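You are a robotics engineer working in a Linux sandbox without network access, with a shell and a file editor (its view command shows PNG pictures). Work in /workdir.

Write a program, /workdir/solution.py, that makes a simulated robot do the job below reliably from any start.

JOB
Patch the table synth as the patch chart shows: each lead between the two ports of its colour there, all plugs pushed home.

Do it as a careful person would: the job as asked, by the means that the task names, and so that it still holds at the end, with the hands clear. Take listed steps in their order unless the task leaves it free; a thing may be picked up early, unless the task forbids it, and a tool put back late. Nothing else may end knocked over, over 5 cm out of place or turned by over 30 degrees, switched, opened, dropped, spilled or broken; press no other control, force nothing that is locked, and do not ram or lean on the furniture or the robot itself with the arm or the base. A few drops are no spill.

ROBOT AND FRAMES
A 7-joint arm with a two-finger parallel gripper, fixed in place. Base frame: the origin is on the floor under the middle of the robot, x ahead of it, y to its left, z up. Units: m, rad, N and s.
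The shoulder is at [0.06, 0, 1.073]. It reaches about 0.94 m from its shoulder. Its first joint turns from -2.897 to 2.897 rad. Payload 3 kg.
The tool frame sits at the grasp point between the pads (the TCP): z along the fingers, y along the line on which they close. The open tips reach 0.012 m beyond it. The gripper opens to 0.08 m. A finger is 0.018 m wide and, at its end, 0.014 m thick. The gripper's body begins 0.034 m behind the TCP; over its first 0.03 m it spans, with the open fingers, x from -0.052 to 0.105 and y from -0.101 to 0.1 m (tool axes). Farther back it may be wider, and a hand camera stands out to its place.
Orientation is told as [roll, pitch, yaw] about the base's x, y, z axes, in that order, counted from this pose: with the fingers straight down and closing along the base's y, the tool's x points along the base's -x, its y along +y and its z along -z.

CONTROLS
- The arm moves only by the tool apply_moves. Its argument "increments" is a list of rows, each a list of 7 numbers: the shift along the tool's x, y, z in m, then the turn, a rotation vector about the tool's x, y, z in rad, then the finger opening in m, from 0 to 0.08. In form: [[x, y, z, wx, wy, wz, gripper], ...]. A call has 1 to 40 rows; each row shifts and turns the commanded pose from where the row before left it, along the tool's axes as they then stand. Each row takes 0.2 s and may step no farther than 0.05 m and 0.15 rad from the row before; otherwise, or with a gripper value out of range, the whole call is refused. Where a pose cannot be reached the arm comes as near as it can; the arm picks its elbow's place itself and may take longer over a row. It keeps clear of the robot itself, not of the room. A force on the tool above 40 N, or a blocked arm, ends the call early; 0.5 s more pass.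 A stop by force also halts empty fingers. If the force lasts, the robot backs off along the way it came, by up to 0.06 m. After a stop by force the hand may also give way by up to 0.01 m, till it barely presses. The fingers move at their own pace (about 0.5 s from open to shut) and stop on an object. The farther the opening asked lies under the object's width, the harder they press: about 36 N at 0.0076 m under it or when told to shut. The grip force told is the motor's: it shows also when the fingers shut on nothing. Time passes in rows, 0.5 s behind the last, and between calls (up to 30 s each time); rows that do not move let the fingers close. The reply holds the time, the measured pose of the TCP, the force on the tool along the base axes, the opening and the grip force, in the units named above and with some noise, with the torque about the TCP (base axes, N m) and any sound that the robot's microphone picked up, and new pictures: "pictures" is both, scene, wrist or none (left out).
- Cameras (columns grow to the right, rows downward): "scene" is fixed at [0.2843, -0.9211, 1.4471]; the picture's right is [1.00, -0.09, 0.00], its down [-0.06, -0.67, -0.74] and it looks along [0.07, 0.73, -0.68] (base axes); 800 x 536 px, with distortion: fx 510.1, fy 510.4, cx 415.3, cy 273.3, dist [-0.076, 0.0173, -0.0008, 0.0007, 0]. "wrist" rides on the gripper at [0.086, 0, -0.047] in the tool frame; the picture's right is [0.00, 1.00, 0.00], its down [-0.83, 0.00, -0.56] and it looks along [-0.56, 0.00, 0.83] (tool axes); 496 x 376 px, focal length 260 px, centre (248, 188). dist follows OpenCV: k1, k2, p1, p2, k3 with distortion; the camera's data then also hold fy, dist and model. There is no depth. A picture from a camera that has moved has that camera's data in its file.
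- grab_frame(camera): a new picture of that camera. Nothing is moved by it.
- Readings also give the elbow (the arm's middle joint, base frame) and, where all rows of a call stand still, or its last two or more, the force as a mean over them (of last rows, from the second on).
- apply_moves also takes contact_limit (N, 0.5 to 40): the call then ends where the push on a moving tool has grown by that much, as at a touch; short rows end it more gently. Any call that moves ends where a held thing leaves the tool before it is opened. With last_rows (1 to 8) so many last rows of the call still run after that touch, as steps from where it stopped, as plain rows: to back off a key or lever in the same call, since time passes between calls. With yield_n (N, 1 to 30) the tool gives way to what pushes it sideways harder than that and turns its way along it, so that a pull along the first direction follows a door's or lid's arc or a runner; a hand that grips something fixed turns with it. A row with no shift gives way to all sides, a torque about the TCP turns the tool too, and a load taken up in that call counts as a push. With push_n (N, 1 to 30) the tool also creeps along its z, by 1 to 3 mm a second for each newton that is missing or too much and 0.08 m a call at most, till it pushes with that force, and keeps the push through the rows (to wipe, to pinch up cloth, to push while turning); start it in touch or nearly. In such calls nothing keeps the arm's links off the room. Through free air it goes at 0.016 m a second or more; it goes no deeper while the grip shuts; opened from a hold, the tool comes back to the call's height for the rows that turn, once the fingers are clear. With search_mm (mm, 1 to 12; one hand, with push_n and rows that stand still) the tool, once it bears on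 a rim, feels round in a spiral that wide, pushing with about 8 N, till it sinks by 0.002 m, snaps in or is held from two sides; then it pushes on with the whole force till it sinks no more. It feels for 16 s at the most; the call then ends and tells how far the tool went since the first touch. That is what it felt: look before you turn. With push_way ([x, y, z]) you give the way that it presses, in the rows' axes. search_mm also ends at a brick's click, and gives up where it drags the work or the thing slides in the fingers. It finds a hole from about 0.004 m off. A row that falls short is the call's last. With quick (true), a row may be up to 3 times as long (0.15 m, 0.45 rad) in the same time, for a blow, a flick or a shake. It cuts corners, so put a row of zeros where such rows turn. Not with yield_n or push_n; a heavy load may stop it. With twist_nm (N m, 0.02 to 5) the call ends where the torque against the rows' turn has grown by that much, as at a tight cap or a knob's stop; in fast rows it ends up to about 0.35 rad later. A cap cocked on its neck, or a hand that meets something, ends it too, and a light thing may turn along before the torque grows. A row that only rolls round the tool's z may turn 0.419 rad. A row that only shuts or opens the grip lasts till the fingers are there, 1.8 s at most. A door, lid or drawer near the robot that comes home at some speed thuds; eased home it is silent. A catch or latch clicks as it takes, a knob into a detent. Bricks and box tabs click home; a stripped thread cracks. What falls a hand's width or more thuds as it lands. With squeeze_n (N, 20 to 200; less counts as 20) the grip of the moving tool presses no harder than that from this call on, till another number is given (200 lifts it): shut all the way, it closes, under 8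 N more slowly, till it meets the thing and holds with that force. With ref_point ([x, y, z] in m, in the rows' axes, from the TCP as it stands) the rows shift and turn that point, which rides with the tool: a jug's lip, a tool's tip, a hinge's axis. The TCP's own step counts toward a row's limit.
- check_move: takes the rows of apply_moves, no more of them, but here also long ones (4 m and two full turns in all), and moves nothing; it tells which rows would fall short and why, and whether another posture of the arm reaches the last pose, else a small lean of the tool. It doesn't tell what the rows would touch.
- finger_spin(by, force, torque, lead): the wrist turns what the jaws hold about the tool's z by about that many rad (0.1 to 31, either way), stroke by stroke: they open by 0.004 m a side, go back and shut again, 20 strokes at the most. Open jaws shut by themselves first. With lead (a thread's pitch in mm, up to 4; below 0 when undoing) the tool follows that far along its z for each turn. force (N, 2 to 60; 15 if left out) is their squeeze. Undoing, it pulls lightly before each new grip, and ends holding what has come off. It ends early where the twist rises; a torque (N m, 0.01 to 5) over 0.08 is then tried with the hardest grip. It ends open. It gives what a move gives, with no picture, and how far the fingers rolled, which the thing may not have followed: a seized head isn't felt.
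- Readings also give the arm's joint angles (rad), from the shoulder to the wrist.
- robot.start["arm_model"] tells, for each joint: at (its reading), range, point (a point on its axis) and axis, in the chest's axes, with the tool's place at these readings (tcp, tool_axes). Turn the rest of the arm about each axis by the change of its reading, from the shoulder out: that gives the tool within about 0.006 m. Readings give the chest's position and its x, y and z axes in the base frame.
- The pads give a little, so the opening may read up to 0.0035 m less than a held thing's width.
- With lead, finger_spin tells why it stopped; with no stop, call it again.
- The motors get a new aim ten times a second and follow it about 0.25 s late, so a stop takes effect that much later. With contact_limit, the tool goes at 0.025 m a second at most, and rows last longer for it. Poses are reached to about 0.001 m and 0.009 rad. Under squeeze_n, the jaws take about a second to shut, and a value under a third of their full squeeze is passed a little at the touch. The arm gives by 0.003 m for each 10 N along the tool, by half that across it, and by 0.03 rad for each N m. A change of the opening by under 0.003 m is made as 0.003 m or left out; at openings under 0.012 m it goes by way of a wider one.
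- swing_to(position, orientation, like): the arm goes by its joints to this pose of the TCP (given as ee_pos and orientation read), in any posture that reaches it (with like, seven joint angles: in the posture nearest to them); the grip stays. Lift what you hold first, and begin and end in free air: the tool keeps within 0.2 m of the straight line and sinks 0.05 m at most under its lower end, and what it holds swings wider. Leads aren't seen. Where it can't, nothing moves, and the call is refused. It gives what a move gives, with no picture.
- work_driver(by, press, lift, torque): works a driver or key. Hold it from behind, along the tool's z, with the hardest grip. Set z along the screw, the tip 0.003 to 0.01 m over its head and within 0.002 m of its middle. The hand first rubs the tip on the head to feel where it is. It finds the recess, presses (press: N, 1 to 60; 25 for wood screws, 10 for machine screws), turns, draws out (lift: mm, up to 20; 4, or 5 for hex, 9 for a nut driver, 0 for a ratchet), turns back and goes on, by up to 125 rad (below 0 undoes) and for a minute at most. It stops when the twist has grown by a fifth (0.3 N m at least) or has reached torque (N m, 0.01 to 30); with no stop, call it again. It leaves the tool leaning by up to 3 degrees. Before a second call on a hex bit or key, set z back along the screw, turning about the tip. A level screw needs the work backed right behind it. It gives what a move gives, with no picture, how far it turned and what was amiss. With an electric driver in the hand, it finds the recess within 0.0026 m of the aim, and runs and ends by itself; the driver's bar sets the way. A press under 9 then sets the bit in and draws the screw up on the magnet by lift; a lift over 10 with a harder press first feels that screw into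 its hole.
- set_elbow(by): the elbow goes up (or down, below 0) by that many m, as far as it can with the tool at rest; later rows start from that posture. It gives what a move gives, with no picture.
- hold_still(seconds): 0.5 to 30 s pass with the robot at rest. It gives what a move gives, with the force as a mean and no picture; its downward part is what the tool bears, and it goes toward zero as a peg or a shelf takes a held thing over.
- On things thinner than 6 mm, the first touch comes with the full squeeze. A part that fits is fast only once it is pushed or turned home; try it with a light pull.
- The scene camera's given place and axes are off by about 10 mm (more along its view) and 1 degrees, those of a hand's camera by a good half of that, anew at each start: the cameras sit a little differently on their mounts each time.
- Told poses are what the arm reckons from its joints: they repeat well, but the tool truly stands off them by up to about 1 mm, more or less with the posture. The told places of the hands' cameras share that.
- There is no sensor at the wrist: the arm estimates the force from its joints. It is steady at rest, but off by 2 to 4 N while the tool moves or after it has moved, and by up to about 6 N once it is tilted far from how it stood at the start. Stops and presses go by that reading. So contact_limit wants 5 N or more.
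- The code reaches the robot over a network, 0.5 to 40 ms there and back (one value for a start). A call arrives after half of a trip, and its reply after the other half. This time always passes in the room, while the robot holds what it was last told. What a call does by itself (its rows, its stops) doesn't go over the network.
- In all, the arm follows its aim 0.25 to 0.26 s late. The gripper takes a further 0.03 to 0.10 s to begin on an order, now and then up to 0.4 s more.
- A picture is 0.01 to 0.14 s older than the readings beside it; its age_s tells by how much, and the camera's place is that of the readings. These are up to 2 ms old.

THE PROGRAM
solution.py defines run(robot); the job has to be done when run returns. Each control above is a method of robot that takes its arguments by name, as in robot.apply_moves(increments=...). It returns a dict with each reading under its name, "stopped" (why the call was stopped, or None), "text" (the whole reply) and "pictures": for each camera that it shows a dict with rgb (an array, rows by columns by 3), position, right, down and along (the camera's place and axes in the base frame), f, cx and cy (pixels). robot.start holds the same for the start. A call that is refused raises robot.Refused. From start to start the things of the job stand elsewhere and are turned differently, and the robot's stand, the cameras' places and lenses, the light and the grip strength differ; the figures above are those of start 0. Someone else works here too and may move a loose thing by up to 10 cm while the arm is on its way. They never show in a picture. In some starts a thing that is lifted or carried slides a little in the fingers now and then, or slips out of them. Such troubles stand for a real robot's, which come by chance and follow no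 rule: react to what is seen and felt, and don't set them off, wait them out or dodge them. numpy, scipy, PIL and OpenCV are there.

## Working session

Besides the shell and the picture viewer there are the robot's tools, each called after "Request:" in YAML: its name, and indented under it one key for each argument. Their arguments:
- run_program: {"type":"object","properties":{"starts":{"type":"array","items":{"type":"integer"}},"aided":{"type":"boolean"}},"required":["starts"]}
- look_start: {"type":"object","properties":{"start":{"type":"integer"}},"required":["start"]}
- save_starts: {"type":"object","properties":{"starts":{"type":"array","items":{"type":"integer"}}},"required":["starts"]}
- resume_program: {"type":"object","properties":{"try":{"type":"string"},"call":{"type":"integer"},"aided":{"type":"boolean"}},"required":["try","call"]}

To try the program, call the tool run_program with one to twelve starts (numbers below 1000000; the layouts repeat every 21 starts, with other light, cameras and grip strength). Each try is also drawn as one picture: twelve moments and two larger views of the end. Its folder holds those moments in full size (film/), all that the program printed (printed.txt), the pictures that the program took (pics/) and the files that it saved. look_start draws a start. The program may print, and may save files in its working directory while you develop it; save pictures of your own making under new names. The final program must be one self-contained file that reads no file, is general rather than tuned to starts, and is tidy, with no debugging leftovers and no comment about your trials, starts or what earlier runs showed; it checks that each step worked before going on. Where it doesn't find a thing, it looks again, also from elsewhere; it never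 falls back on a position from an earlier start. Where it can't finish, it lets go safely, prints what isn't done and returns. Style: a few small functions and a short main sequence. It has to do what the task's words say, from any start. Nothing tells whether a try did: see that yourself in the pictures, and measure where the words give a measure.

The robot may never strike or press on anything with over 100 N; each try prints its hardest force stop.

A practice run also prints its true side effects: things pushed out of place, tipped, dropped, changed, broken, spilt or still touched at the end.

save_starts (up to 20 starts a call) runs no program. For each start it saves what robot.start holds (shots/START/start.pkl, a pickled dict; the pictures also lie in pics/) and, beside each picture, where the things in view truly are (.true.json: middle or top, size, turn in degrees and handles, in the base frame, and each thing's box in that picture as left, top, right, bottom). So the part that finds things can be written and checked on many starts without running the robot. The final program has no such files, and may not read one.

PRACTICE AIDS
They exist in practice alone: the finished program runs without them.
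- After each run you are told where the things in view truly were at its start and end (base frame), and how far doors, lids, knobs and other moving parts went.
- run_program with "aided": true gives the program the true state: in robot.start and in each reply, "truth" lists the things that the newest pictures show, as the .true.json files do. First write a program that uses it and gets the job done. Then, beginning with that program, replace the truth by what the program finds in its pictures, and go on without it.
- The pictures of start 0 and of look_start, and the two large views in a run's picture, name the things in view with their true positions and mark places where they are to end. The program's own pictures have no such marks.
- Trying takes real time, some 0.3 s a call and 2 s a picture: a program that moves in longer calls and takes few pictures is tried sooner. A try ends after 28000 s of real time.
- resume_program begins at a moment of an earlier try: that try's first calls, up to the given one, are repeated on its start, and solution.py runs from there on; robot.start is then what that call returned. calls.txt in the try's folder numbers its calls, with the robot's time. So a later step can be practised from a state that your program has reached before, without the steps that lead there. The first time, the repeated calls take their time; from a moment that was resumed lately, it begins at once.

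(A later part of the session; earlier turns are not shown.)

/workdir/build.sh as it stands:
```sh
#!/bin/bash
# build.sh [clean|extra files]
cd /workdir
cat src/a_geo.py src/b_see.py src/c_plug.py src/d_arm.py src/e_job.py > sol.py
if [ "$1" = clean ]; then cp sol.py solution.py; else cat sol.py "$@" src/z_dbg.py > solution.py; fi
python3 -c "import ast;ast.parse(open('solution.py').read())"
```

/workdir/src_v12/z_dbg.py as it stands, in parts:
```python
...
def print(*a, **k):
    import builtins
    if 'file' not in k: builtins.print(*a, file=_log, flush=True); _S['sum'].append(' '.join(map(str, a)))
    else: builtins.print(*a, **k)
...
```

Request:
run_program:
  starts: [1062,1051,1052,1054,1057,1058,1060,1061,1067,1069]
  aided: true

```text
start 1062: the program ran to its end; ended at 1680 s after 702 calls; force stops 0; side effects: none; picture: runs/057_start1062/film.png
truly, at the start (base frame, m): red lead middle [0.575, 0.493, 0.733]; red plug middle [0.561, 0.371, 0.737], turned 18.0 degrees; red plug middle [0.597, 0.372, 0.737], turned 16.0 degrees; yellow lead middle [0.42, -0.279, 0.733]; yellow plug middle [0.402, -0.157, 0.737], turned 172.0 degrees; yellow plug middle [0.437, -0.157, 0.737], turned 49.0 degrees; orange lead middle [0.45, 0.506, 0.733]; orange plug middle [0.406, 0.392, 0.737], turned 154.0 degrees; orange plug middle [0.441, 0.383, 0.737], turned 134.0 degrees; purple lead middle [0.61, -0.272, 0.733]; purple plug middle [0.6, -0.149, 0.737], turned 168.0 degrees; purple plug middle [0.636, -0.151, 0.737], turned 46.0 degrees; blue lead middle [0.7, 0.479, 0.733]; blue plug middle [0.697, 0.357, 0.737], turned 23.0 degrees; blue plug middle [0.732, 0.361, 0.737], turned 174.0 degrees; green lead middle [0.505, 0.484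, 0.733]
truly, at the end (base frame, m): red lead middle [0.54, 0.238, 0.806]; red plug middle [0.584, 0.18, 0.781], turned -83.0 degrees; red plug middle [0.592, 0.227, 0.781], turned -74.0 degrees; yellow lead middle [0.576, 0.221, 0.82]; yellow plug middle [0.577, 0.133, 0.781], turned 123.0 degrees; yellow plug middle [0.537, 0.188, 0.781], turned 77.0 degrees; orange lead middle [0.568, 0.173, 0.806]; orange plug middle [0.568, 0.086, 0.782], turned -83.0 degrees; orange plug middle [0.49, 0.196, 0.781], turned -117.0 degrees; purple lead middle [0.57, 0.139, 0.803]; purple plug middle [0.545, 0.235, 0.781], turned -42.0 degrees; purple plug middle [0.513, 0.046, 0.781], turned -79.0 degrees; blue lead middle [0.588, 0.1, 0.806]; blue plug middle [0.56, 0.038, 0.781], turned 120.0 degrees; blue plug middle [0.529, 0.141, 0.781], turned 158.0 degrees; green lead middle [0.505, 0.002, 0.805]

start 1051: the program ran to its end; ended at 1661 s after 683 calls; force stops 2, the hardest at 40 N; side effects: none; picture: runs/057_start1051/film.png
truly, at the start (base frame, m): red lead middle [0.524, 0.446, 0.733]; red plug middle [0.513, 0.324, 0.737], turned 20.0 degrees; red plug middle [0.549, 0.325, 0.737], turned 18.0 degrees; yellow lead middle [0.381, -0.28, 0.733]; yellow plug middle [0.376, -0.157, 0.737], turned 166.0 degrees; yellow plug middle [0.412, -0.161, 0.737], turned 43.0 degrees; orange lead middle [0.351, 0.457, 0.733]; orange plug middle [0.354, 0.335, 0.737], turned 179.0 degrees; orange plug middle [0.389, 0.341, 0.737], turned 155.0 degrees; purple lead middle [0.605, -0.281, 0.733]; purple plug middle [0.549, -0.172, 0.737], turned -169.0 degrees; purple plug middle [0.583, -0.16, 0.737], turned 68.0 degrees; blue lead middle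 [0.591, 0.458, 0.733]; blue plug middle [0.606, 0.336, 0.737], turned 32.0 degrees; blue plug middle [0.641, 0.346, 0.737], turned -177.0 degrees; green lead middle [0.466, 0.442, 0.733]
truly, at the end (base frame, m): red lead middle [0.578, 0.208, 0.814]; red plug middle [0.546, 0.191, 0.781], turned -145.0 degrees; red plug middle [0.538, 0.144, 0.781], turned -92.0 degrees; yellow lead middle [0.542, 0.18, 0.84]; yellow plug middle [0.53, 0.096, 0.781], turned 139.0 degrees; yellow plug middle [0.491, 0.152, 0.781], turned 66.0 degrees; orange lead middle [0.525, 0.143, 0.821]; orange plug middle [0.521, 0.049, 0.781], turned 141.0 degrees; orange plug middle [0.443, 0.16, 0.781], turned -117.0 degrees; purple lead middle [0.524, 0.099, 0.808]; purple plug middle [0.499, 0.199, 0.781], turned -44.0 degrees; purple plug middle [0.466, 0.01, 0.781], turned -82.0 degrees; blue lead middle [0.546, 0.037, 0.81]; blue plug middle [0.482, 0.105, 0.781], turned 69.0 degrees; blue plug middle [0.513, 0.002, 0.781], turned 94.0 degrees; green lead middle [0.461, -0.033, 0.806]

start 1052: the program ran to its end; ended at 1675 s after 689 calls; force stops 1, the hardest at 40 N; side effects: none; picture: runs/057_start1052/film.png
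truly, at the start (base frame, m): red lead middle [0.514, 0.464, 0.733]; red plug middle [0.512, 0.341, 0.737], turned 24.0 degrees; red plug middle [0.547, 0.346, 0.737], turned 22.0 degrees; yellow lead middle [0.356, -0.33, 0.733]; yellow plug middle [0.36, -0.207, 0.737], turned 162.0 degrees; yellow plug middle [0.395, -0.214, 0.737], turned 38.0 degrees; orange lead middle [0.372, 0.421, 0.733]; orange plug middle [0.365, 0.299, 0.737], turned 175.0 degrees; orange plug middle [0.401, 0.302, 0.737], turned 151.0 degrees; purple lead middle [0.539, -0.27, 0.733]; purple plug middle [0.589, -0.158, 0.737], turned 140.0 degrees; purple plug middle [0.619, -0.177, 0.737], turned 17.0 degrees; blue lead middle [0.619, 0.475, 0.733]; blue plug middle [0.593, 0.355, 0.737], turned 13.0 degrees; blue plug middle [0.629, 0.353, 0.737], turned 163.0 degrees; green lead middle [0.462, 0.435, 0.733]
truly, at the end (base frame, m): red lead middle [0.549, 0.209, 0.813]; red plug middle [0.523, 0.188, 0.781], turned -139.0 degrees; red plug middle [0.518, 0.14, 0.781], turned -99.0 degrees; yellow lead middle [0.501, 0.181, 0.819]; yellow plug middle [0.513, 0.093, 0.781], turned 127.0 degrees; yellow plug middle [0.47, 0.145, 0.781], turned 74.0 degrees; orange lead middle [0.451, 0.057, 0.816]; orange plug middle [0.422, 0.15, 0.781], turned 112.0 degrees; orange plug middle [0.508, 0.045, 0.781], turned 113.0 degrees; purple lead middle [0.483, 0.073, 0.816]; purple plug middle [0.475, 0.193, 0.781], turned 60.0 degrees; purple plug middle [0.455, 0.002, 0.781], turned -70.0 degrees; blue lead middle [0.531, 0.034, 0.811]; blue plug middle [0.465, 0.098, 0.781], turned 69.0 degrees; blue plug middle [0.503, -0.003, 0.781], turned 96.0 degrees; green lead middle [0.458,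 -0.041, 0.808]

start 1054: the program ran to its end; ended at 1671 s after 683 calls; force stops 1, the hardest at 52 N; side effects: none; picture: runs/057_start1054/film.png
truly, at the start (base frame, m): red lead middle [0.242, 0.526, 0.733]; red plug middle [0.311, 0.424, 0.737], turned 58.0 degrees; red plug middle [0.337, 0.449, 0.737], turned 57.0 degrees; yellow lead middle [0.669, -0.143, 0.733]; yellow plug middle [0.579, -0.059, 0.737], turned -149.0 degrees; yellow plug middle [0.607, -0.037, 0.737], turned 88.0 degrees; orange lead middle [0.104, 0.371, 0.733]; orange plug middle [0.202, 0.298, 0.737], turned -125.0 degrees; orange plug middle [0.219, 0.329, 0.737], turned -131.0 degrees; purple lead middle [0.832, 0.016, 0.733]; purple plug middle [0.733, 0.09, 0.737], turned -143.0 degrees; purple plug middle [0.759, 0.115, 0.737], turned 94.0 degrees; blue lead middle [0.357, 0.637, 0.733]; blue plug middle [0.371, 0.515, 0.737], turned 31.0 degrees; blue plug middle [0.405, 0.524, 0.737], turned -178.0 degrees; green lead middle [0.201, 0.472, 0.733]
truly, at the end (base frame, m): red lead middle [0.445, 0.389, 0.813]; red plug middle [0.441, 0.357, 0.781], turned -100.0 degrees; red plug middle [0.468, 0.317, 0.781], turned -44.0 degrees; yellow lead middle [0.443, 0.345, 0.844]; yellow plug middle [0.495, 0.277, 0.781], turned 177.0 degrees; yellow plug middle [0.429, 0.29, 0.781], turned 125.0 degrees; orange lead middle [0.485, 0.284, 0.81]; orange plug middle [0.389, 0.263, 0.781], turned -83.0 degrees; orange plug middle [0.522, 0.238, 0.781], turned 137.0 degrees; purple lead middle [0.468, 0.235, 0.817]; purple plug middle [0.51, 0.171, 0.781], turned -49.0 degrees; purple plug middle [0.402, 0.33, 0.781], turned -86.0 degrees; blue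 lead middle [0.51, 0.172, 0.817]; blue plug middle [0.456, 0.25, 0.781], turned 99.0 degrees; blue plug middle [0.549, 0.198, 0.781], turned 120.0 degrees; green lead middle [0.538, 0.135, 0.81]

start 1057: the program ran to its end; ended at 1667 s after 697 calls; force stops 0; side effects: none; picture: runs/057_start1057/film.png
truly, at the start (base frame, m): red lead middle [0.273, 0.454, 0.733]; red plug middle [0.359, 0.367, 0.737], turned 69.0 degrees; red plug middle [0.381, 0.396, 0.737], turned 68.0 degrees; yellow lead middle [0.678, -0.168, 0.733]; yellow plug middle [0.601, -0.072, 0.737], turned -158.0 degrees; yellow plug middle [0.632, -0.054, 0.737], turned 79.0 degrees; orange lead middle [0.168, 0.397, 0.733]; orange plug middle [0.222, 0.287, 0.737], turned -156.0 degrees; orange plug middle [0.252, 0.308, 0.737], turned -180.0 degrees; purple lead middle [0.79, -0.065, 0.734]; purple plug middle [0.726, 0.04, 0.737], turned -157.0 degrees; purple plug middle [0.758, 0.054, 0.737], turned -157.0 degrees; blue lead middle [0.303, 0.535, 0.733]; blue plug middle [0.392, 0.45, 0.737], turned 71.0 degrees; blue plug middle [0.413, 0.48, 0.737], turned -139.0 degrees; green lead middle [0.227, 0.416, 0.733]
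truly, at the end (base frame, m): red lead middle [0.422, 0.278, 0.806]; red plug middle [0.496, 0.264, 0.781], turned -30.0 degrees; red plug middle [0.468, 0.304, 0.781], turned -21.0 degrees; yellow lead middle [0.459, 0.287, 0.821]; yellow plug middle [0.523, 0.225, 0.781], turned -176.0 degrees; yellow plug middle [0.456, 0.236, 0.781], turned 128.0 degrees; orange lead middle [0.508, 0.241, 0.814]; orange plug middle [0.551, 0.186, 0.781], turned -62.0 degrees; orange plug middle [0.417, 0.209, 0.781], turned -75.0 degrees; purple lead middle [0.516, 0.236, 0.831]; purple plug middle [0.54, 0.119, 0.781], turned -158.0 degrees; purple plug middle [0.429, 0.276, 0.781], turned 88.0 degrees; blue lead middle [0.529, 0.221, 0.802]; blue plug middle [0.484, 0.197, 0.781], turned -63.0 degrees; blue plug middle [0.579, 0.147, 0.781], turned -30.0 degrees; green lead middle [0.565, 0.082, 0.806]

start 1058: the program ran to its end; ended at 1733 s after 706 calls; force stops 2, the hardest at 50 N; side effects: none; picture: runs/057_start1058/film.png
truly, at the start (base frame, m): red lead middle [0.544, 0.407, 0.733]; red plug middle [0.52, 0.287, 0.737], turned 13.0 degrees; red plug middle [0.556, 0.285, 0.737], turned 11.0 degrees; yellow lead middle [0.351, -0.331, 0.733]; yellow plug middle [0.374, -0.21, 0.737], turned 153.0 degrees; yellow plug middle [0.408, -0.222, 0.737], turned 30.0 degrees; orange lead middle [0.397, 0.4, 0.733]; orange plug middle [0.368, 0.281, 0.737], turned 164.0 degrees; orange plug middle [0.404, 0.277, 0.737], turned 140.0 degrees; purple lead middle [0.641, -0.298, 0.733]; purple plug middle [0.602, -0.182, 0.737], turned -178.0 degrees; purple plug middle [0.637, -0.175, 0.737], turned 59.0 degrees; blue lead middle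 [0.603, 0.433, 0.733]; blue plug middle [0.598, 0.31, 0.737], turned 22.0 degrees; blue plug middle [0.633, 0.314, 0.737], turned 172.0 degrees; green lead middle [0.471, 0.416, 0.733]
truly, at the end (base frame, m): red lead middle [0.562, 0.17, 0.795]; red plug middle [0.518, 0.167, 0.781], turned -137.0 degrees; red plug middle [0.517, 0.119, 0.781], turned -100.0 degrees; yellow lead middle [0.503, 0.159, 0.823]; yellow plug middle [0.516, 0.071, 0.781], turned 130.0 degrees; yellow plug middle [0.469, 0.12, 0.781], turned 71.0 degrees; orange lead middle [0.449, 0.032, 0.808]; orange plug middle [0.421, 0.121, 0.781], turned 113.0 degrees; orange plug middle [0.515, 0.023, 0.781], turned 108.0 degrees; purple lead middle [0.482, 0.058, 0.822]; purple plug middle [0.466, -0.024, 0.781], turned -89.0 degrees; purple plug middle [0.47, 0.168, 0.781], turned -100.0 degrees; blue lead middle [0.536, 0.044, 0.815]; blue plug middle [0.468, 0.072, 0.781], turned -29.0 degrees; blue plug middle [0.514, -0.025, 0.782], turned 110.0 degrees; green lead middle [0.467, -0.068, 0.805]

start 1060: the program ran to its end; ended at 1655 s after 696 calls; force stops 1, the hardest at 40 N; side effects: none; picture: runs/057_start1060/film.png
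truly, at the start (base frame, m): red lead middle [0.282, 0.461, 0.733]; red plug middle [0.359, 0.366, 0.737], turned 63.0 degrees; red plug middle [0.383, 0.392, 0.737], turned 62.0 degrees; yellow lead middle [0.729, -0.166, 0.733]; yellow plug middle [0.633, -0.09, 0.737], turned -144.0 degrees; yellow plug middle [0.659, -0.066, 0.737], turned 91.0 degrees; orange lead middle [0.185, 0.356, 0.733]; orange plug middle [0.251, 0.253, 0.737], turned -150.0 degrees; orange plug middle [0.278, 0.277, 0.737], turned -174.0 degrees; purple lead middle [0.869, 0.038, 0.733]; purple plug middle [0.766, 0.105, 0.737], turned -139.0 degrees; purple plug middle [0.79, 0.132, 0.737], turned 98.0 degrees; blue lead middle [0.448, 0.589, 0.733]; blue plug middle [0.461, 0.467, 0.737], turned 31.0 degrees; blue plug middle [0.495, 0.476, 0.737], turned -179.0 degrees; green lead middle [0.23, 0.417, 0.733]
truly, at the end (base frame, m): red lead middle [0.425, 0.312, 0.802]; red plug middle [0.482, 0.263, 0.781], turned -38.0 degrees; red plug middle [0.444, 0.292, 0.781], turned 24.0 degrees; yellow lead middle [0.445, 0.277, 0.831]; yellow plug middle [0.521, 0.234, 0.781], turned -155.0 degrees; yellow plug middle [0.454, 0.224, 0.781], turned 141.0 degrees; orange lead middle [0.495, 0.243, 0.808]; orange plug middle [0.559, 0.206, 0.781], turned -115.0 degrees; orange plug middle [0.425, 0.186, 0.781], turned -70.0 degrees; purple lead middle [0.489, 0.156, 0.815]; purple plug middle [0.569, 0.138, 0.781], turned -57.0 degrees; purple plug middle [0.415, 0.253, 0.781], turned -100.0 degrees; blue lead middle [0.512, 0.24, 0.823]; blue plug middle [0.492, 0.196, 0.781], turned -37.0 degrees; blue plug middle [0.597, 0.177, 0.781], turned -11.0 degrees; green lead middle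 [0.624, 0.131, 0.811]

start 1061: the program ran to its end; ended at 1694 s after 703 calls; force stops 2, the hardest at 50 N; side effects: none; picture: runs/057_start1061/film.png
truly, at the start (base frame, m): red lead middle [0.241, 0.514, 0.733]; red plug middle [0.31, 0.412, 0.737], turned 59.0 degrees; red plug middle [0.337, 0.437, 0.737], turned 57.0 degrees; yellow lead middle [0.623, -0.106, 0.733]; yellow plug middle [0.549, -0.008, 0.737], turned -160.0 degrees; yellow plug middle [0.581, 0.009, 0.737], turned 78.0 degrees; orange lead middle [0.133, 0.388, 0.733]; orange plug middle [0.214, 0.295, 0.737], turned -141.0 degrees; orange plug middle [0.237, 0.323, 0.737], turned -165.0 degrees; purple lead middle [0.803, 0.06, 0.733]; purple plug middle [0.701, 0.129, 0.737], turned -140.0 degrees; purple plug middle [0.725, 0.156, 0.737], turned 97.0 degrees; blue lead middle [0.327, 0.602, 0.733]; blue plug middle [0.37, 0.487, 0.737], turned 45.0 degrees; blue plug middle [0.401, 0.505, 0.737], turned -164.0 degrees; green lead middle [0.176, 0.489, 0.733]
truly, at the end (base frame, m): red lead middle [0.325, 0.296, 0.806]; red plug middle [0.399, 0.269, 0.781], turned -56.0 degrees; red plug middle [0.368, 0.305, 0.781], turned 8.0 degrees; yellow lead middle [0.372, 0.296, 0.833]; yellow plug middle [0.431, 0.233, 0.781], turned 176.0 degrees; yellow plug middle [0.363, 0.238, 0.781], turned 110.0 degrees; orange lead middle [0.407, 0.25, 0.808]; orange plug middle [0.462, 0.196, 0.781], turned -60.0 degrees; orange plug middle [0.327, 0.206, 0.781], turned -77.0 degrees; purple lead middle [0.428, 0.218, 0.805]; purple plug middle [0.457, 0.129, 0.781], turned -27.0 degrees; purple plug middle [0.332, 0.274, 0.781], turned -79.0 degrees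; blue lead middle [0.465, 0.226, 0.805]; blue plug middle [0.394, 0.201, 0.781], turned 14.0 degrees; blue plug middle [0.493, 0.16, 0.781], turned 162.0 degrees; green lead middle [0.458, 0.072, 0.832]

start 1067: the program ran to its end; ended at 1676 s after 703 calls; force stops 2, the hardest at 40 N; side effects: none; picture: runs/057_start1067/film.png
truly, at the start (base frame, m): red lead middle [0.467, 0.251, 0.733]; red plug middle [0.457, 0.129, 0.737], turned 20.0 degrees; red plug middle [0.493, 0.131, 0.737], turned 18.0 degrees; yellow lead middle [0.321, -0.483, 0.733]; yellow plug middle [0.303, -0.361, 0.737], turned 172.0 degrees; yellow plug middle [0.339, -0.361, 0.737], turned 49.0 degrees; orange lead middle [0.341, 0.256, 0.734]; purple lead middle [0.521, -0.5, 0.733]; purple plug middle [0.509, -0.377, 0.737], turned 169.0 degrees; purple plug middle [0.545, -0.379, 0.737], turned 46.0 degrees; blue lead middle [0.537, 0.275, 0.733]; blue plug middle [0.546, 0.152, 0.737], turned 29.0 degrees; blue plug middle [0.581, 0.16, 0.737], turned 179.0 degrees; green lead middle [0.376, 0.226, 0.734]; green plug middle [0.378, 0.103, 0.737], turned -171.0 degrees; green plug middle [0.413, 0.109, 0.737], turned -171.0 degrees
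truly, at the end (base frame, m): red lead middle [0.542, -0.02, 0.806]; red plug middle [0.498, -0.033, 0.781], turned -139.0 degrees; red plug middle [0.495, -0.081, 0.781], turned -88.0 degrees; yellow lead middle [0.469, -0.045, 0.808]; yellow plug middle [0.492, -0.129, 0.781], turned 146.0 degrees; yellow plug middle [0.447, -0.078, 0.781], turned 99.0 degrees; orange lead middle [0.486, -0.134, 0.813]; orange plug middle [0.399, -0.075, 0.781], turned -110.0 degrees; orange plug middle [0.489, -0.177, 0.781], turned 95.0 degrees; purple lead middle [0.406, -0.148, 0.813]; purple plug middle [0.45, -0.03, 0.781], turned -32.0 degrees; purple plug middle [0.438, -0.222, 0.781], turned -79.0 degrees; blue lead middle [0.508, -0.165, 0.815]; blue plug middle [0.444, -0.126, 0.781], turned -48.0 degrees; blue plug middle [0.486, -0.225, 0.781], turned 91.0 degrees; green lead middle [0.432, -0.261, 0.817]

start 1069: the program ran to its end; ended at 1681 s after 684 calls; force stops 0; side effects: none; picture: runs/057_start1069/film.png
truly, at the start (base frame, m): red lead middle [0.497, 0.189, 0.733]; red plug middle [0.469, 0.069, 0.737], turned 11.0 degrees; red plug middle [0.504, 0.066, 0.737], turned 10.0 degrees; yellow lead middle [0.33, -0.592, 0.733]; yellow plug middle [0.323, -0.47, 0.737], turned 167.0 degrees; yellow plug middle [0.358, -0.473, 0.737], turned 44.0 degrees; orange lead middle [0.339, 0.207, 0.733]; orange plug middle [0.321, 0.086, 0.737], turned 169.0 degrees; orange plug middle [0.357, 0.086, 0.737], turned 145.0 degrees; purple lead middle [0.515, -0.547, 0.733]; purple plug middle [0.482, -0.428, 0.737], turned 180.0 degrees; purple plug middle [0.517, -0.424, 0.737], turned 57.0 degrees; blue lead middle [0.576,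 0.213, 0.733]; blue plug middle [0.55, 0.093, 0.737], turned 13.0 degrees; blue plug middle [0.586, 0.09, 0.737], turned 163.0 degrees; green lead middle [0.405, 0.184, 0.733]
truly, at the end (base frame, m): red lead middle [0.456, -0.066, 0.804]; red plug middle [0.498, -0.122, 0.781], turned -72.0 degrees; red plug middle [0.511, -0.075, 0.781], turned -64.0 degrees; yellow lead middle [0.519, -0.111, 0.808]; yellow plug middle [0.452, -0.109, 0.781], turned 64.0 degrees; yellow plug middle [0.485, -0.168, 0.781], turned 59.0 degrees; orange lead middle [0.483, -0.128, 0.807]; orange plug middle [0.472, -0.214, 0.781], turned -133.0 degrees; orange plug middle [0.405, -0.096, 0.781], turned -128.0 degrees; purple lead middle [0.485, -0.17, 0.823]; purple plug middle [0.465, -0.062, 0.781], turned -63.0 degrees; purple plug middle [0.413, -0.247, 0.781], turned -79.0 degrees; blue lead middle [0.463, -0.157, 0.802]; blue plug middle [0.439, -0.155, 0.781], turned -97.0 degrees; blue plug middle [0.459, -0.26, 0.781], turned -66.0 degrees; green lead middle [0.388, -0.277, 0.801]
```

```bash
cd /workdir && ./build.sh clean && cmp solution.py dev/solution_v12_clean.py; for d in runs/057_*; do echo "== $d: $(cat $d/summary.txt | tr '\n' '|')"; grep -B2 -A1 -iE "force (on|of|above|limit)|above 40|[4-9][0-9](\.[0-9])? N" $d/log.txt | cut -c1-220 | head -12; done
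```

```text
== runs/057_start1051: All plugs are home.|
> measure_tip [[4, 2], [-0.0059  0.      0.0593], -1.2880] call 52 t 153.2 q [-0.305, -0.276, 0.34, 2.826, 0.168, 0.588, 1.169]
  pic 015_measure_tip
   56 {'contact_limit': 6} [0.4281, 0.0285, 0.8343] [0.002, -0.002, -1.288] F [0.1, 0.8, -1.2] 0.0129  stopped in row 6: the force on the tool changed by as much as was asked; th
  pic 016_measure_tip
--
> measure_tip [[5, 0], [-0.0059  0.      0.0593], -1.5237] call 97 t 252.1 q [-0.22, 0.138, 0.031, 2.58, -0.009, 0.422, 1.573]
  pic 022_measure_tip
   101 {'contact_limit': 6} [0.5161, -0.039, 0.8347] [-0.002, 0.0, -1.52] F [0.0, 0.1, -1.0] 0.0129  stopped in row 6: the force on the tool changed by as much as was asked; th
  pic 023_measure_tip
--
  pic 029_measure_tip
   truth in hand purple plug [-0.0069  0.0003  0.0272] 2
== runs/057_start1052: All plugs are home.|
< best_grasp [[ 0.612  -0.1924  0.7442  0.      0.35   -1.8818], 0.0275, [ 0.6118 -0.1883  0.7353  7.293   0.    ], [[-0.003   0.      0.0083], [0.9394 0.     0.3429]]] cpu 0.3
> take [[ 0.612  -0.1924  0.7442  0.      0.35   -1.8818]] call 33 t 79.5 q [-0.464, 0.517, 0.079, 2.039, 0.506, 0.681, 1.087]
   37 {'contact_limit': 7} [0.6124, -0.1919, 0.7446] [-0.004, 0.349, -1.887] F [3.1, -0.1, 1.5] 0.0281  stopped in row 11: the force on the tool changed by as much as was asked; t
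< pick [[-0.003   0.      0.0083], [0.9394 0.     0.3429]] cpu 3.8
--
  pic 015_measure_tip
   truth in hand purple plug [-0.0054 -0.      0.0287] 4
   56 {'contact_limit': 6} [0.4629, 0.013, 0.8389] [0.005, 0.002, -1.073] F [1.3, -0.7, 3.0] 0.0127  stopped in row 4: the force on the tool changed by as much as was asked; th
  pic 016_measure_tip
--
< measure_tip [-0.0036  0.0001  0.0656] cpu 0.5
> enter [[4, 1], [-0.0036  0.0001  0.0656], -1.0730, -0.0353] call 61 t 163.2 q [-0.134, 0.059, 0.141, 2.744, -0.023, 0.346, 1.103]
== runs/057_start1054: All plugs are home.|
> measure_tip [[4, 2], [-0.0059  0.      0.0593], -0.5770] call 50 t 134.7 q [1.096, -0.051, -0.798, 2.567, -0.054, 0.611, 0.92]
  pic 015_measure_tip
   54 {'contact_limit': 6} [0.4713, 0.1578, 0.8351] [-0.003, -0.004, -0.576] F [-2.2, -1.1, 1.0] 0.0126  stopped in row 6: the force on the tool changed by as much as was asked; th
  pic 016_measure_tip
--
< measure_tip [-0.0063  0.0004  0.0602] cpu 0.4
> enter [[4, 2], [-0.0063  0.0004  0.0602], -0.5770, 0.0062] call 59 t 148.4 q [1.121, 0.197, -0.705, 2.621, 0.33, 0.389, 0.693]
   63 {'contact_limit': 6} [0.4643, 0.1471, 0.8229] [0.004, 0.006, -0.58] F [1.4, -1.9, -3.1] 0.0128  stopped in row 7: the force on the tool changed by as much as was asked; th
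< enter True cpu 0.0
--
> measure_tip [[5, 0], [-0.0059  0.      0.0593], -0.9670] call 99 t 241.6 q [0.496, 0.323, -0.267, 2.3, 0.164, 0.538, 1.066]
  pic 022_measure_tip
== runs/057_start1057: All plugs are home.|
  pic 015_measure_tip
   truth in hand red plug [-0.0075  0.0009  0.0236] 2
   54 {'contact_limit': 6} [0.5081, 0.2689, 0.8339] [0.0, 0.004, 2.389] F [0.8, -1.9, 2.3] 0.013  stopped in row 6: the force on the tool changed by as much as was asked; th
  pic 016_measure_tip
--
< measure_tip [-0.006   0.0001  0.0604] cpu 0.5
> enter [[1, 0], [-0.006   0.0001  0.0604], 2.3880, 0.0010] call 59 t 152.0 q [0.216, 0.33, 0.297, 2.351, -0.194, 0.485, -1.717]
   61 {'contact_limit': 6} [0.5, 0.2608, 0.8225] [-0.005, 0.002, 2.388] F [0.7, 0.9, 1.4] 0.013  stopped in row 7: the force on the tool changed by as much as was asked; th
< enter True cpu 0.0
--
  pic 022_measure_tip
   truth in hand red plug [ 0.0076 -0.0005  0.0246] 4
== runs/057_start1058: All plugs are home.|
< best_grasp [[ 0.4998 -0.1936  0.7455  0.      0.35   -1.5969], 0.0230, [ 0.4999 -0.1896  0.7366  1.5447  0.    ], [[-0.003  -0.      0.0083], [ 0.9394 -0.      0.3429]]] cpu 0.3
> take [[ 0.4998 -0.1936  0.7455  0.      0.35   -1.5969]] call 31 t 68.4 q [-0.188, 0.344, -0.279, 2.321, 0.618, 0.75, 0.6]
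   34 {'contact_limit': 7} [0.5, -0.1925, 0.745] [0.002, 0.351, -1.597] F [-3.5, -1.7, 3.0] 0.023  stopped in row 12: the force on the tool changed by as much as was asked; t
< pick [[-0.003  -0.      0.0083], [ 0.9394 -0.      0.3429]] cpu 5.9
--
> measure_tip [[4, 2], [-0.0059  0.      0.0593], -1.1890] call 48 t 137.1 q [-0.038, -0.246, -0.082, 2.808, -0.044, 0.583, 1.107]
  pic 015_measure_tip
   52 {'contact_limit': 6} [0.4283, -0.0137, 0.8359] [0.001, 0.0, -1.189] F [-2.0, -0.8, -0.2] 0.013  stopped in row 5: the force on the tool changed by as much as was asked; th
  pic 016_measure_tip
--
> measure_tip [[5, 0], [-0.0059  0.      0.0593], -1.5787] call 91 t 234.6 q [0.199, 0.173, -0.417, 2.545, 0.171, 0.445, 1.216]
  pic 022_measure_tip
== runs/057_start1060: All plugs are home.|
  pic 015_measure_tip
   truth in hand red plug [-0.0075  0.0004  0.0275] 4
   57 {'contact_limit': 6} [0.4956, 0.2648, 0.838] [-0.002, -0.002, 2.231] F [-0.2, -1.6, -1.0] 0.0129  stopped in row 5: the force on the tool changed by as much as was asked; th
  pic 016_measure_tip
--
< measure_tip [-0.0052  0.0006  0.0637] cpu 0.5
> enter [[1, 0], [-0.0052  0.0006  0.0637], 2.2310, -0.0105] call 62 t 151.4 q [0.759, 0.283, -0.197, 2.405, 0.122, 0.459, -1.778]
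   66 {'contact_limit': 6} [0.4865, 0.2583, 0.827] [0.0, -0.009, 2.238] F [0.5, -2.7, -1.4] 0.0129  stopped in row 7: the force on the tool changed by as much as was asked; th
< enter True cpu 0.0
--
> measure_tip [[0, 0], [-0.0059  0.      0.0593], 2.4980] call 102 t 239.6 q [0.621, 0.33, 0.122, 2.276, -0.08, 0.536, -1.691]
  pic 022_measure_tip
== runs/057_start1061: All plugs are home.|
> measure_tip [[5, 0], [-0.0059  0.      0.0593], -0.6720] call 48 t 130.4 q [0.309, 0.079, -0.082, 2.424, 0.005, 0.642, 0.894]
  pic 015_measure_tip
   52 {'contact_limit': 6} [0.527, 0.1366, 0.8334] [0.003, -0.004, -0.673] F [-0.1, -0.5, 1.9] 0.0132  stopped in row 6: the force on the tool changed by as much as was asked; th
  pic 016_measure_tip
--
< measure_tip [-0.0045  0.0006  0.0598] cpu 0.5
> enter [[5, 0], [-0.0045  0.0006  0.0598], -0.6720, -0.0230] call 57 t 144.4 q [0.354, 0.246, -0.082, 2.477, 0.054, 0.422, 0.897]
   61 {'contact_limit': 6} [0.5195, 0.1263, 0.82] [0.005, -0.019, -0.665] F [-1.1, 1.1, -1.9] 0.0132  stopped in row 7: the force on the tool changed by as much as was asked; th
< enter True cpu 0.0
--
> measure_tip [[4, 2], [-0.0059  0.      0.0593], -0.8710] call 96 t 232.1 q [0.539, 0.387, -0.286, 2.197, 0.209, 0.583, 0.97]
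  pic 022_measure_tip
== runs/057_start1062: All plugs are home.|
> measure_tip [[4, 2], [-0.0059  0.      0.0593], -1.2877] call 49 t 132.3 q [0.021, -0.127, 0.066, 2.683, 0.009, 0.59, 1.408]
  pic 015_measure_tip
   53 {'contact_limit': 6} [0.4758, 0.0636, 0.8349] [0.0, 0.0, -1.288] F [0.8, 1.5, 0.8] 0.0132  stopped in row 6: the force on the tool changed by as much as was asked; th
  pic 016_measure_tip
--
< measure_tip [-0.0063  0.0004  0.06  ] cpu 0.5
> enter [[4, 2], [-0.0063  0.0004  0.06  ], -1.2877, 0.0061] call 58 t 146.2 q [0.051, 0.105, 0.089, 2.698, -0.03, 0.339, 1.457]
   62 {'contact_limit': 6} [0.465, 0.0595, 0.8236] [-0.004, 0.007, -1.288] F [-0.6, 1.8, -0.9] 0.0132  stopped in row 7: the force on the tool changed by as much as was asked; th
< enter True cpu 0.0
--
> measure_tip [[5, 0], [-0.0059  0.      0.0593], -1.4381] call 92 t 227.1 q [0.038, 0.173, -0.12, 2.524, 0.051, 0.449, 1.606]
  pic 022_measure_tip
== runs/057_start1067: All plugs are home.|
  pic 015_measure_tip
   truth in hand purple plug [-0.0065  0.0005  0.0248] 1
   55 {'contact_limit': 6} [0.4465, -0.2116, 0.8358] [-0.001, 0.002, -1.166] F [-0.9, -0.6, 2.9] 0.013  stopped in row 6: the force on the tool changed by as much as was asked; th
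  pic 016_measure_tip
--
< measure_tip [-0.0054 -0.0001  0.0614] cpu 0.4
> enter [[4, 1], [-0.0054 -0.0001  0.0614], -1.1640, -0.0083] call 60 t 146.9 q [-0.531, 0.154, 0.007, 2.615, 0.002, 0.377, 0.63]
   64 {'contact_limit': 6} [0.4357, -0.2165, 0.8224] [-0.005, -0.014, -1.164] F [-0.7, 1.1, -2.9] 0.013  stopped in row 7: the force on the tool changed by as much as was asked; th
< enter True cpu 0.0
--
  pic 022_measure_tip
   truth in hand purple plug [-0.0047  0.0002  0.0212] 0
== runs/057_start1069: All plugs are home.|
< best_grasp [[0.4699 0.0846 0.744  0.     0.35   1.472 ], 0.0230, [0.4695 0.0806 0.7352 4.6136 0.    ], [[-0.003   0.      0.0083], [0.9394 0.     0.3429]]] cpu 0.2
> take [[0.4699 0.0846 0.744  0.     0.35   1.472 ]] call 33 t 77.0 q [-0.4, 0.265, 0.637, 2.524, -0.819, 0.696, -0.546]
   37 {'contact_limit': 7} [0.4709, 0.0846, 0.7447] [0.0, 0.349, 1.474] F [0.5, -0.3, 0.7] 0.0231  stopped in row 11: the force on the tool changed by as much as was asked; t
< pick [[-0.003   0.      0.0083], [0.9394 0.     0.3429]] cpu 4.2
--
  pic 015_measure_tip
   truth in hand red plug [-0.0064  0.0002  0.0261] 4
   54 {'contact_limit': 6} [0.51, -0.1266, 0.8373] [0.0, 0.004, 1.625] F [-2.5, 1.2, 6.9] 0.0129  stopped in row 5: the force on the tool changed by as much as was asked; th
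  pic 016_measure_tip
--
< measure_tip [-0.0045  0.0002  0.0641] cpu 0.4
> enter [[1, 0], [-0.0045  0.0002  0.0641], 1.6250, -0.0221] call 59 t 157.9 q [-0.51, 0.197, 0.211, 2.548, -0.103, 0.393, -1.826]
```

```bash
cd /workdir && cat runs/057_*/log.txt | grep -o "stopped in row.*" | sed 's/row [0-9]*/row N/' | cut -c1-60 | sort | uniq -c; for d in runs/057_*; do grep -v "by as much as" $d/log.txt | grep -B2 -A1 "stopped" | cut -c1-200 | sed "s/^/${d: -4} /"; done
```

```text
    291 stopped in row N: the force on the tool changed by as much a
     11 stopped in row N: the force on the tool passed its limit at 
1051 < best_grasp [[ 0.4097 -0.1775  0.7449  0.      0.35   -1.6853], 0.0230, [ 0.4101 -0.1736  0.736   1.4563  0.    ], [[-0.003   0.      0.0083], [ 0.9394 -0.      0.3429]]] cpu 0.3
1051 > take [[ 0.4097 -0.1775  0.7449  0.      0.35   -1.6853]] call 492 t 1200.8 q [-0.504, 0.154, -0.019, 2.623, 0.614, 0.586, 0.639]
1051    496 {'contact_limit': 7} [0.4099, -0.1782, 0.7448] [0.0, 0.347, -1.691] F [-0.6, 0.6, -1.1] 0.0231  stopped in row 10: the force on the tool passed its limit at 40 N (the read
1051 < pick [[-0.003   0.      0.0083], [ 0.9394 -0.      0.3429]] cpu 4.9
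1051 --
1051    610 {'push_n': 14.0, 'yield_n': 3} [0.4724, 0.0628, 0.8189] [0.0, -0.014, -1.283] F [-4.4, 5.2, 12.1] 0.0126  None
1051    611 {'push_n': 29.0, 'yield_n': 3} [0.4723, 0.0635, 0.8077] [0.002, -0.015, -1.279] F [-1.7, 3.5, 14.4] 0.0129 snap None
1051    612 {'push_n': 24.0, 'yield_n': 3} [0.4724, 0.0635, 0.8069] [0.002, -0.015, -1.281] F [-1.0, 1.9, 2.8] 0.0129  stopped in row 2: the force on the tool passed its limit at 40 N (the readi
1051 > come_free [] call 615 t 1521.1 q [-0.684, 0.042, 0.826, 2.677, -0.108, 0.435, 1.518]
1052    112 {'push_n': 14.0} [0.4691, 0.2017, 0.8181] [0.005, -0.071, -0.993] F [5.1, -6.2, 11.7] 0.0127  None
1052    113 {'push_n': 29.0, 'yield_n': 3} [0.4694, 0.2013, 0.8125] [0.008, -0.075, -0.991] F [1.8, -2.9, 17.8] 0.0127  None
1052    114 {'push_n': 29.0, 'yield_n': 3} [0.4694, 0.201, 0.8063] [0.008, -0.075, -0.989] F [0.1, -0.7, 1.8] 0.0127 snap stopped in row 4: the force on the tool passed its limit at 40 N (the readi
1052 > come_free [] call 117 t 286.9 q [0.56, 0.115, -0.096, 2.559, -0.141, 0.456, 1.583]
1054    655 {'push_n': 29.0, 'yield_n': 3} [0.5333, 0.1373, 0.8108] [0.007, -0.018, -0.979] F [-2.7, -2.6, 28.7] 0.0128  None
1054 > twist [[5, 1], 28] call 655 t 1624.8 q [0.934, 0.424, -0.576, 2.393, 0.531, 0.429, 0.89]
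1054    656 {'push_n': 28.0} [0.5333, 0.1374, 0.8069] [0.007, -0.016, -1.105] F [-0.2, -3.3, 0.6] 0.0128 snap stopped in row 9: the force on the tool passed its limit at 52 N (the readi
1054 > come_free [] call 659 t 1630.9 q [1.068, 0.276, -0.747, 2.421, 0.342, 0.534, 1.148]
1058 > push_home [[2, 1], [-0.0045  0.0001  0.0629]] call 308 t 758.1 q [0.274, 0.169, -0.08, 2.676, -0.028, 0.293, 1.466]
1058    309 {'push_n': 23.1, 'yield_n': 3} [0.467, 0.0778, 0.8094] [0.003, -0.024, -1.246] F [-2.1, 0.4, 10.4] 0.0128  None
1058    310 {'push_n': 29.0, 'yield_n': 3} [0.4668, 0.0779, 0.8073] [0.003, -0.026, -1.246] F [-1.3, -0.6, 2.7] 0.0128 snap stopped in row 2: the force on the tool passed its limit at 50 N (the readi
1058 > come_free [] call 313 t 764.5 q [0.288, 0.017, -0.096, 2.688, -0.056, 0.429, 1.489]
1058 --
1058   pic 102_measure_tip
1058    truth in hand yellow plug [-0.006  -0.0003  0.027 ] 1
1058    627 {'contact_limit': 6} [0.4817, 0.1127, 0.8376] [-0.002, 0.002, 1.415] F [-0.1, -0.1, -0.2] 0.0128  stopped in row 5: the force on the tool passed its limit at 40 N (the readi
1058   pic 103_measure_tip
1060    532 {'push_n': 14.0, 'yield_n': 3} [0.4977, 0.1908, 0.8226] [-0.002, -0.053, 2.365] F [-1.2, -4.9, 11.7] 0.0129  None
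1060    533 {'push_n': 29.0, 'yield_n': 3} [0.4982, 0.1901, 0.8099] [-0.004, -0.051, 2.363] F [-0.4, -7.6, 17.2] 0.0129  None
1060    534 {'push_n': 29.0, 'yield_n': 3} [0.4979, 0.1899, 0.8064] [-0.004, -0.051, 2.365] F [-1.8, -2.9, 0.5] 0.0129 snap stopped in row 3: the force on the tool passed its limit at 40 N (the readi
1060 > come_free [] call 537 t 1280.0 q [0.585, 0.171, -0.175, 2.464, 0.155, 0.529, -2.087]
1061 > push_home [[0, 0], [0.0062 0.0011 0.0624]] call 387 t 941.1 q [1.456, 0.269, -0.613, 2.59, 0.44, 0.365, 1.087]
1061    388 {'push_n': 19.5, 'yield_n': 3} [0.3754, 0.2999, 0.8143] [-0.002, 0.003, -0.64] F [-1.1, -1.3, 12.8] 0.0132  None
1061    389 {'push_n': 29.0, 'yield_n': 3} [0.3754, 0.3, 0.8061] [0.0, 0.002, -0.642] F [0.1, -0.6, 3.1] 0.0132 snap stopped in row 5: the force on the tool passed its limit at 40 N (the readi
1061 > come_free [] call 392 t 948.2 q [1.545, 0.101, -0.757, 2.615, 0.161, 0.459, 1.286]
1061 --
1061    532 {'push_n': 14.0, 'yield_n': 3} [0.3297, 0.1999, 0.8201] [-0.004, -0.031, 1.86] F [0.5, -3.2, 8.7] 0.013  None
1061    533 {'push_n': 27.7, 'yield_n': 3} [0.3295, 0.1993, 0.8081] [-0.003, -0.037, 1.861] F [-1.4, 0.3, 9.7] 0.013  None
1061    534 {'push_n': 28.7, 'yield_n': 3} [0.3295, 0.1991, 0.8062] [-0.003, -0.037, 1.861] F [0.9, -1.6, 2.4] 0.013 snap stopped in row 2: the force on the tool passed its limit at 50 N (the readi
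1061 > come_free [] call 537 t 1307.2 q [1.265, -0.22, -0.738, 2.93, -0.312, 0.38, -1.031]
1067    159 {'push_n': 14.0, 'yield_n': 3} [0.3892, -0.2126, 0.8203] [0.0, -0.037, -1.435] F [-0.9, 2.3, 9.9] 0.0128  None
1067    160 {'push_n': 28.9, 'yield_n': 3} [0.3889, -0.2115, 0.8101] [0.0, -0.045, -1.435] F [0.7, 1.1, 13.4] 0.0128  None
1067    161 {'push_n': 29.0, 'yield_n': 3} [0.3888, -0.2114, 0.8067] [-0.002, -0.047, -1.433] F [-0.6, -1.4, 1.6] 0.0128 snap stopped in row 3: the force on the tool passed its limit at 40 N (the readi
1067 > come_free [] call 164 t 387.0 q [0.185, -0.052, -0.78, 2.773, -0.197, 0.382, 1.021]
1067 --
1067 < best_grasp [[0.3014 0.1554 0.7452 0.     0.35   1.37  ], 0.0230, [0.303  0.1509 0.7364 4.5116 0.    ], [[-0.003   0.      0.0083], [ 0.9394 -0.      0.3429]]] cpu 0.4
1067 > take [[0.3014 0.1554 0.7452 0.     0.35   1.37  ]] call 408 t 959.7 q [-0.262, -0.051, 0.909, 2.885, -0.344, 0.585, -0.391]
1067    411 {'contact_limit': 7} [0.3017, 0.155, 0.7454] [-0.002, 0.348, 1.372] F [-0.1, 0.5, -0.3] 0.023  stopped in row 11: the force on the tool passed its limit at 40 N (the read
1067 < pick [[-0.003   0.      0.0083], [ 0.9394 -0.      0.3429]] cpu 7.4
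```

```bash
cd /workdir && sed -n 775,790p runs/056_start1062/calls.txt; sed -n 653,658p runs/057_start1054/calls.txt; cat > solution.py <<'EOF'
def run(robot):
    print(robot.start["text"][:1500])
    raise SystemExit("replay only")
EOF
```

```text
775 1883.2 s apply_moves
776 1883.2 s grab_frame
777 1886.7 s apply_moves
778 1887.6 s apply_moves
779 1889.0 s apply_moves
780 1890.5 s apply_moves
781 1892.0 s apply_moves
782 1893.5 s apply_moves
783 1895.1 s apply_moves
784 1898.5 s apply_moves
785 1899.5 s apply_moves
786 1901.2 s apply_moves
787 1902.7 s apply_moves
788 1910.2 s apply_moves
789 1913.6 s apply_moves
790 1913.6 s grab_frame
653 1621.7 s apply_moves
654 1623.2 s apply_moves
655 1624.8 s apply_moves
656 1626.9 s apply_moves
657 1627.9 s apply_moves
658 1629.6 s apply_moves
```

```bash
cd /workdir && cat > solution.py <<'EOF'
def run(robot):
    print(robot.start["text"][:1500])
EOF
```

```text
(no output)
```

Request:
resume_program:
  try: "056_start1062"
  call: 784

```text
start 1062: the program ran to its end; ended at 1899 s after 0 calls; force stops 1, the hardest at 69 N; side effects: synth green lead a is still touched; synth blue lead is still touched; synth green lead is still touched; synth white lead is still touched; picture: runs/058_start1062/film.png
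truly, at the start (base frame, m): red lead middle [0.575, 0.493, 0.733]; red plug middle [0.561, 0.371, 0.737], turned 18.0 degrees; red plug middle [0.597, 0.372, 0.737], turned 16.0 degrees; yellow lead middle [0.42, -0.279, 0.733]; yellow plug middle [0.402, -0.157, 0.737], turned 172.0 degrees; yellow plug middle [0.437, -0.157, 0.737], turned 49.0 degrees; orange lead middle [0.45, 0.506, 0.733]; orange plug middle [0.406, 0.392, 0.737], turned 154.0 degrees; orange plug middle [0.441, 0.383, 0.737], turned 134.0 degrees; purple lead middle [0.61, -0.272, 0.733]; purple plug middle [0.6, -0.149, 0.737], turned 168.0 degrees; purple plug middle [0.636, -0.151, 0.737], turned 46.0 degrees; blue lead middle [0.7, 0.479, 0.733]; blue plug middle [0.697, 0.357, 0.737], turned 23.0 degrees; blue plug middle [0.732, 0.361, 0.737], turned 174.0 degrees; green lead middle [0.505, 0.484, 0.733]
truly, at the end (base frame, m): red lead middle [0.639, 0.225, 0.801]; red plug middle [0.593, 0.224, 0.781], turned -140.0 degrees; red plug middle [0.587, 0.177, 0.781], turned -90.0 degrees; yellow lead middle [0.42, -0.279, 0.733]; yellow plug middle [0.402, -0.157, 0.737], turned 172.0 degrees; yellow plug middle [0.437, -0.157, 0.737], turned 49.0 degrees; orange lead middle [0.524, 0.163, 0.843]; orange plug middle [0.492, 0.187, 0.781], turned -128.0 degrees; orange plug middle [0.576, 0.081, 0.781], turned 116.0 degrees; purple lead middle [0.571, 0.135, 0.808]; purple plug middle [0.545, 0.23, 0.781], turned -49.0 degrees; purple plug middle [0.523, 0.039, 0.781], turned -59.0 degrees; blue lead middle [0.602, 0.095, 0.812]; blue plug middle [0.571, 0.034, 0.781], turned 121.0 degrees; blue plug middle [0.534, 0.134, 0.781], turned 172.0 degrees; green lead middle [0.542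, 0.0, 0.811]
clock: 1898.5
ee_pos: [0.5156, -0.0026, 0.802]
orientation: [0.012, 0.009, -1.222]
force: [-0.3, -0.8, 1.4]
moment: [0.17, 0.17, -0.19]
gripper_width: 0.0134
grasp_force: 29.1
joint angles: [0.077, 0.304, -0.068, 2.536, 0.11, 0.297, 1.127]
elbow: [0.2332, 0.0079, 1.3498]
joints allow a turn about the tool's z of: [1.571, -5.585]
chest position: [-0.0, -0.0001, 1.0731]
chest axes: [[1.0, 0.0, 0.0001], [0.0, 1.0, 0.0], [-0.0001, 0.0, 1.0]]
heard: snap
stops so far: 1, the hardest at 69 N
stopped in row 15: the force on the tool passed its limit at 69 N (the readings are from after the stop); the commanded pose is now the measured one
```

```bash
cd /workdir && ./build.sh clean && cmp solution.py dev/solution_v12_clean.py; python - <<'EOF'
import re,glob,collections
tw=[];pr=[];other=[]
for f in sorted(glob.glob('runs/*/log.txt')):
    L=open(f).read().split('\n')
    for i,l in enumerate(L):
        m=re.search(r'passed its limit at (\d+) N',l)
        istw=i and L[i-1].startswith('> twist') and ', -' not in L[i-1].split(' call')[0]
        if istw:
            prev=next((x for x in L[i-2:i-5:-1] if 'push_n' in x),'')
            z=lambda s:(re.search(r'\} \[.*?, .*?, (.*?)\]',s) or [0,'nan'])[1]
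            F=lambda s:(re.search(r'F \[.*?, .*?, (.*?)\]',s) or [0,'nan'])[1]
            tw.append((f[5:-8],re.search(r"push_n': ([\d.]+)",l)[1] if 'push_n' in l else '?',F(prev),round((float(z(prev))-float(z(l)))*1000,1),F(l),'snap' in l,m and m[1], (re.search(r'in row (\d+)',l) or [0,''])[1]))
        elif m: (pr if 'push_n' in l else other).append(int(m[1]))
for t in tw: print(*t)
print(sorted(collections.Counter(pr).items())); print(sorted(collections.Counter(other).items()))
EOF
```

```text
032_start47 28.0 26.0 5.8 27.9 True None 
032_start79 28.0 28.0 4.7 27.6 True None 
032_start79 28.0 6.0 0.4 -0.8 False 44 2
032_start79 28.0 4.1 0.8 -4.5 False 53 2
035_start47 ? nan nan nan False None 
035_start47 ? nan nan nan False None 
035_start47 28.0 5.5 0.7 29.2 False None 
035_start47 28.0 28.6 7.6 19.4 True None 
035_start51 28.0 27.2 6.5 27.2 True None 
035_start64 28.0 24.3 10.5 28.5 True None 
035_start69 28.0 28.2 4.8 27.2 True None 
035_start74 28.0 26.4 5.9 25.3 True None 
035_start74 28.0 27.7 3.9 24.9 True None 
035_start79 28.0 28.3 9.2 29.3 True None 
035_start80 28.0 29.8 3.1 0.7 True 41 5
035_start80 28.0 29.4 3.4 1.9 True 40 11
036_start213 28.0 2.8 16.7 3.6 True 40 18
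036_start216 28.0 27.6 3.7 28.3 True None 
036_start216 28.0 28.5 4.0 27.0 True None 
036_start220 28.0 27.4 24.9 29.5 True None 
036_start225 28.0 -0.3 10.2 23.9 False None 
040_start425 28.0 nan nan 3.0 False 72 3
040_start425 28.0 nan nan 26.9 False None 
040_start425 28.0 28.4 -0.9 1.1 False 41 20
047_start855 ? nan nan nan False None 
047_start855 ? nan nan nan False None 
047_start855 ? nan nan nan False None 
051_start860 28.0 30.6 0.6 27.6 False None 
051_start860 28.0 29.7 0.0 29.9 False None 
051_start860 28.0 29.1 0.0 28.3 False None 
052_start855 28.0 3.0 0.0 1.3 False 75 2
052_start855 28.0 3.9 0.0 4.9 False 84 2
052_start855 28.0 2.7 0.0 4.7 False 75 2
054_start855 28.0 15.4 0.0 15.7 False 64 2
054_start855 25.085923334969756 9.7 0.0 10.6 False 49 2
054_start855 25.337094843136633 10.0 0.1 5.7 False 84 2
054_start855 21.622619815142322 10.6 6.1 9.8 True 57 5
055_start435 28.0 19.4 4.0 29.8 False None 
055_start435 28.0 28.2 0.0 27.4 False None 
055_start435 28.0 30.8 0.1 28.5 False None 
055_start633 28.0 19.4 2.5 27.4 False None 
055_start633 28.0 28.6 0.0 26.2 False None 
055_start633 28.0 26.2 0.0 25.7 False None 
055_start853 28.0 21.7 2.5 26.3 False None 
055_start853 28.0 30.5 0.1 29.4 False None 
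055_start853 28.0 29.7 0.0 26.5 False None 
055_start855 28.0 21.2 1.4 27.3 False None 
055_start855 28.0 31.0 0.0 26.3 False None 
055_start855 28.0 29.7 0.1 31.5 False None 
057_start1054 28.0 28.7 3.9 0.6 True 52 9
057_start1058 28.0 29.5 7.9 25.5 True None 
057_start1058 28.0 27.1 3.9 29.2 True None 
057_start1069 28.0 29.8 8.5 28.8 True None 
[(40, 88), (41, 5), (42, 4), (43, 1), (44, 2), (45, 1), (47, 2), (48, 4), (49, 2), (50, 5), (51, 1), (52, 4), (54, 1), (55, 4), (58, 1), (63, 1), (64, 2), (65, 1), (66, 1), (67, 1), (68, 1), (70, 1), (77, 1), (78, 1), (83, 1), (85, 1)]
[(40, 22), (41, 1), (54, 2), (64, 1), (66, 1), (68, 1), (72, 1), (77, 1), (82, 1), (85, 1), (197, 1), (375, 1)]
```

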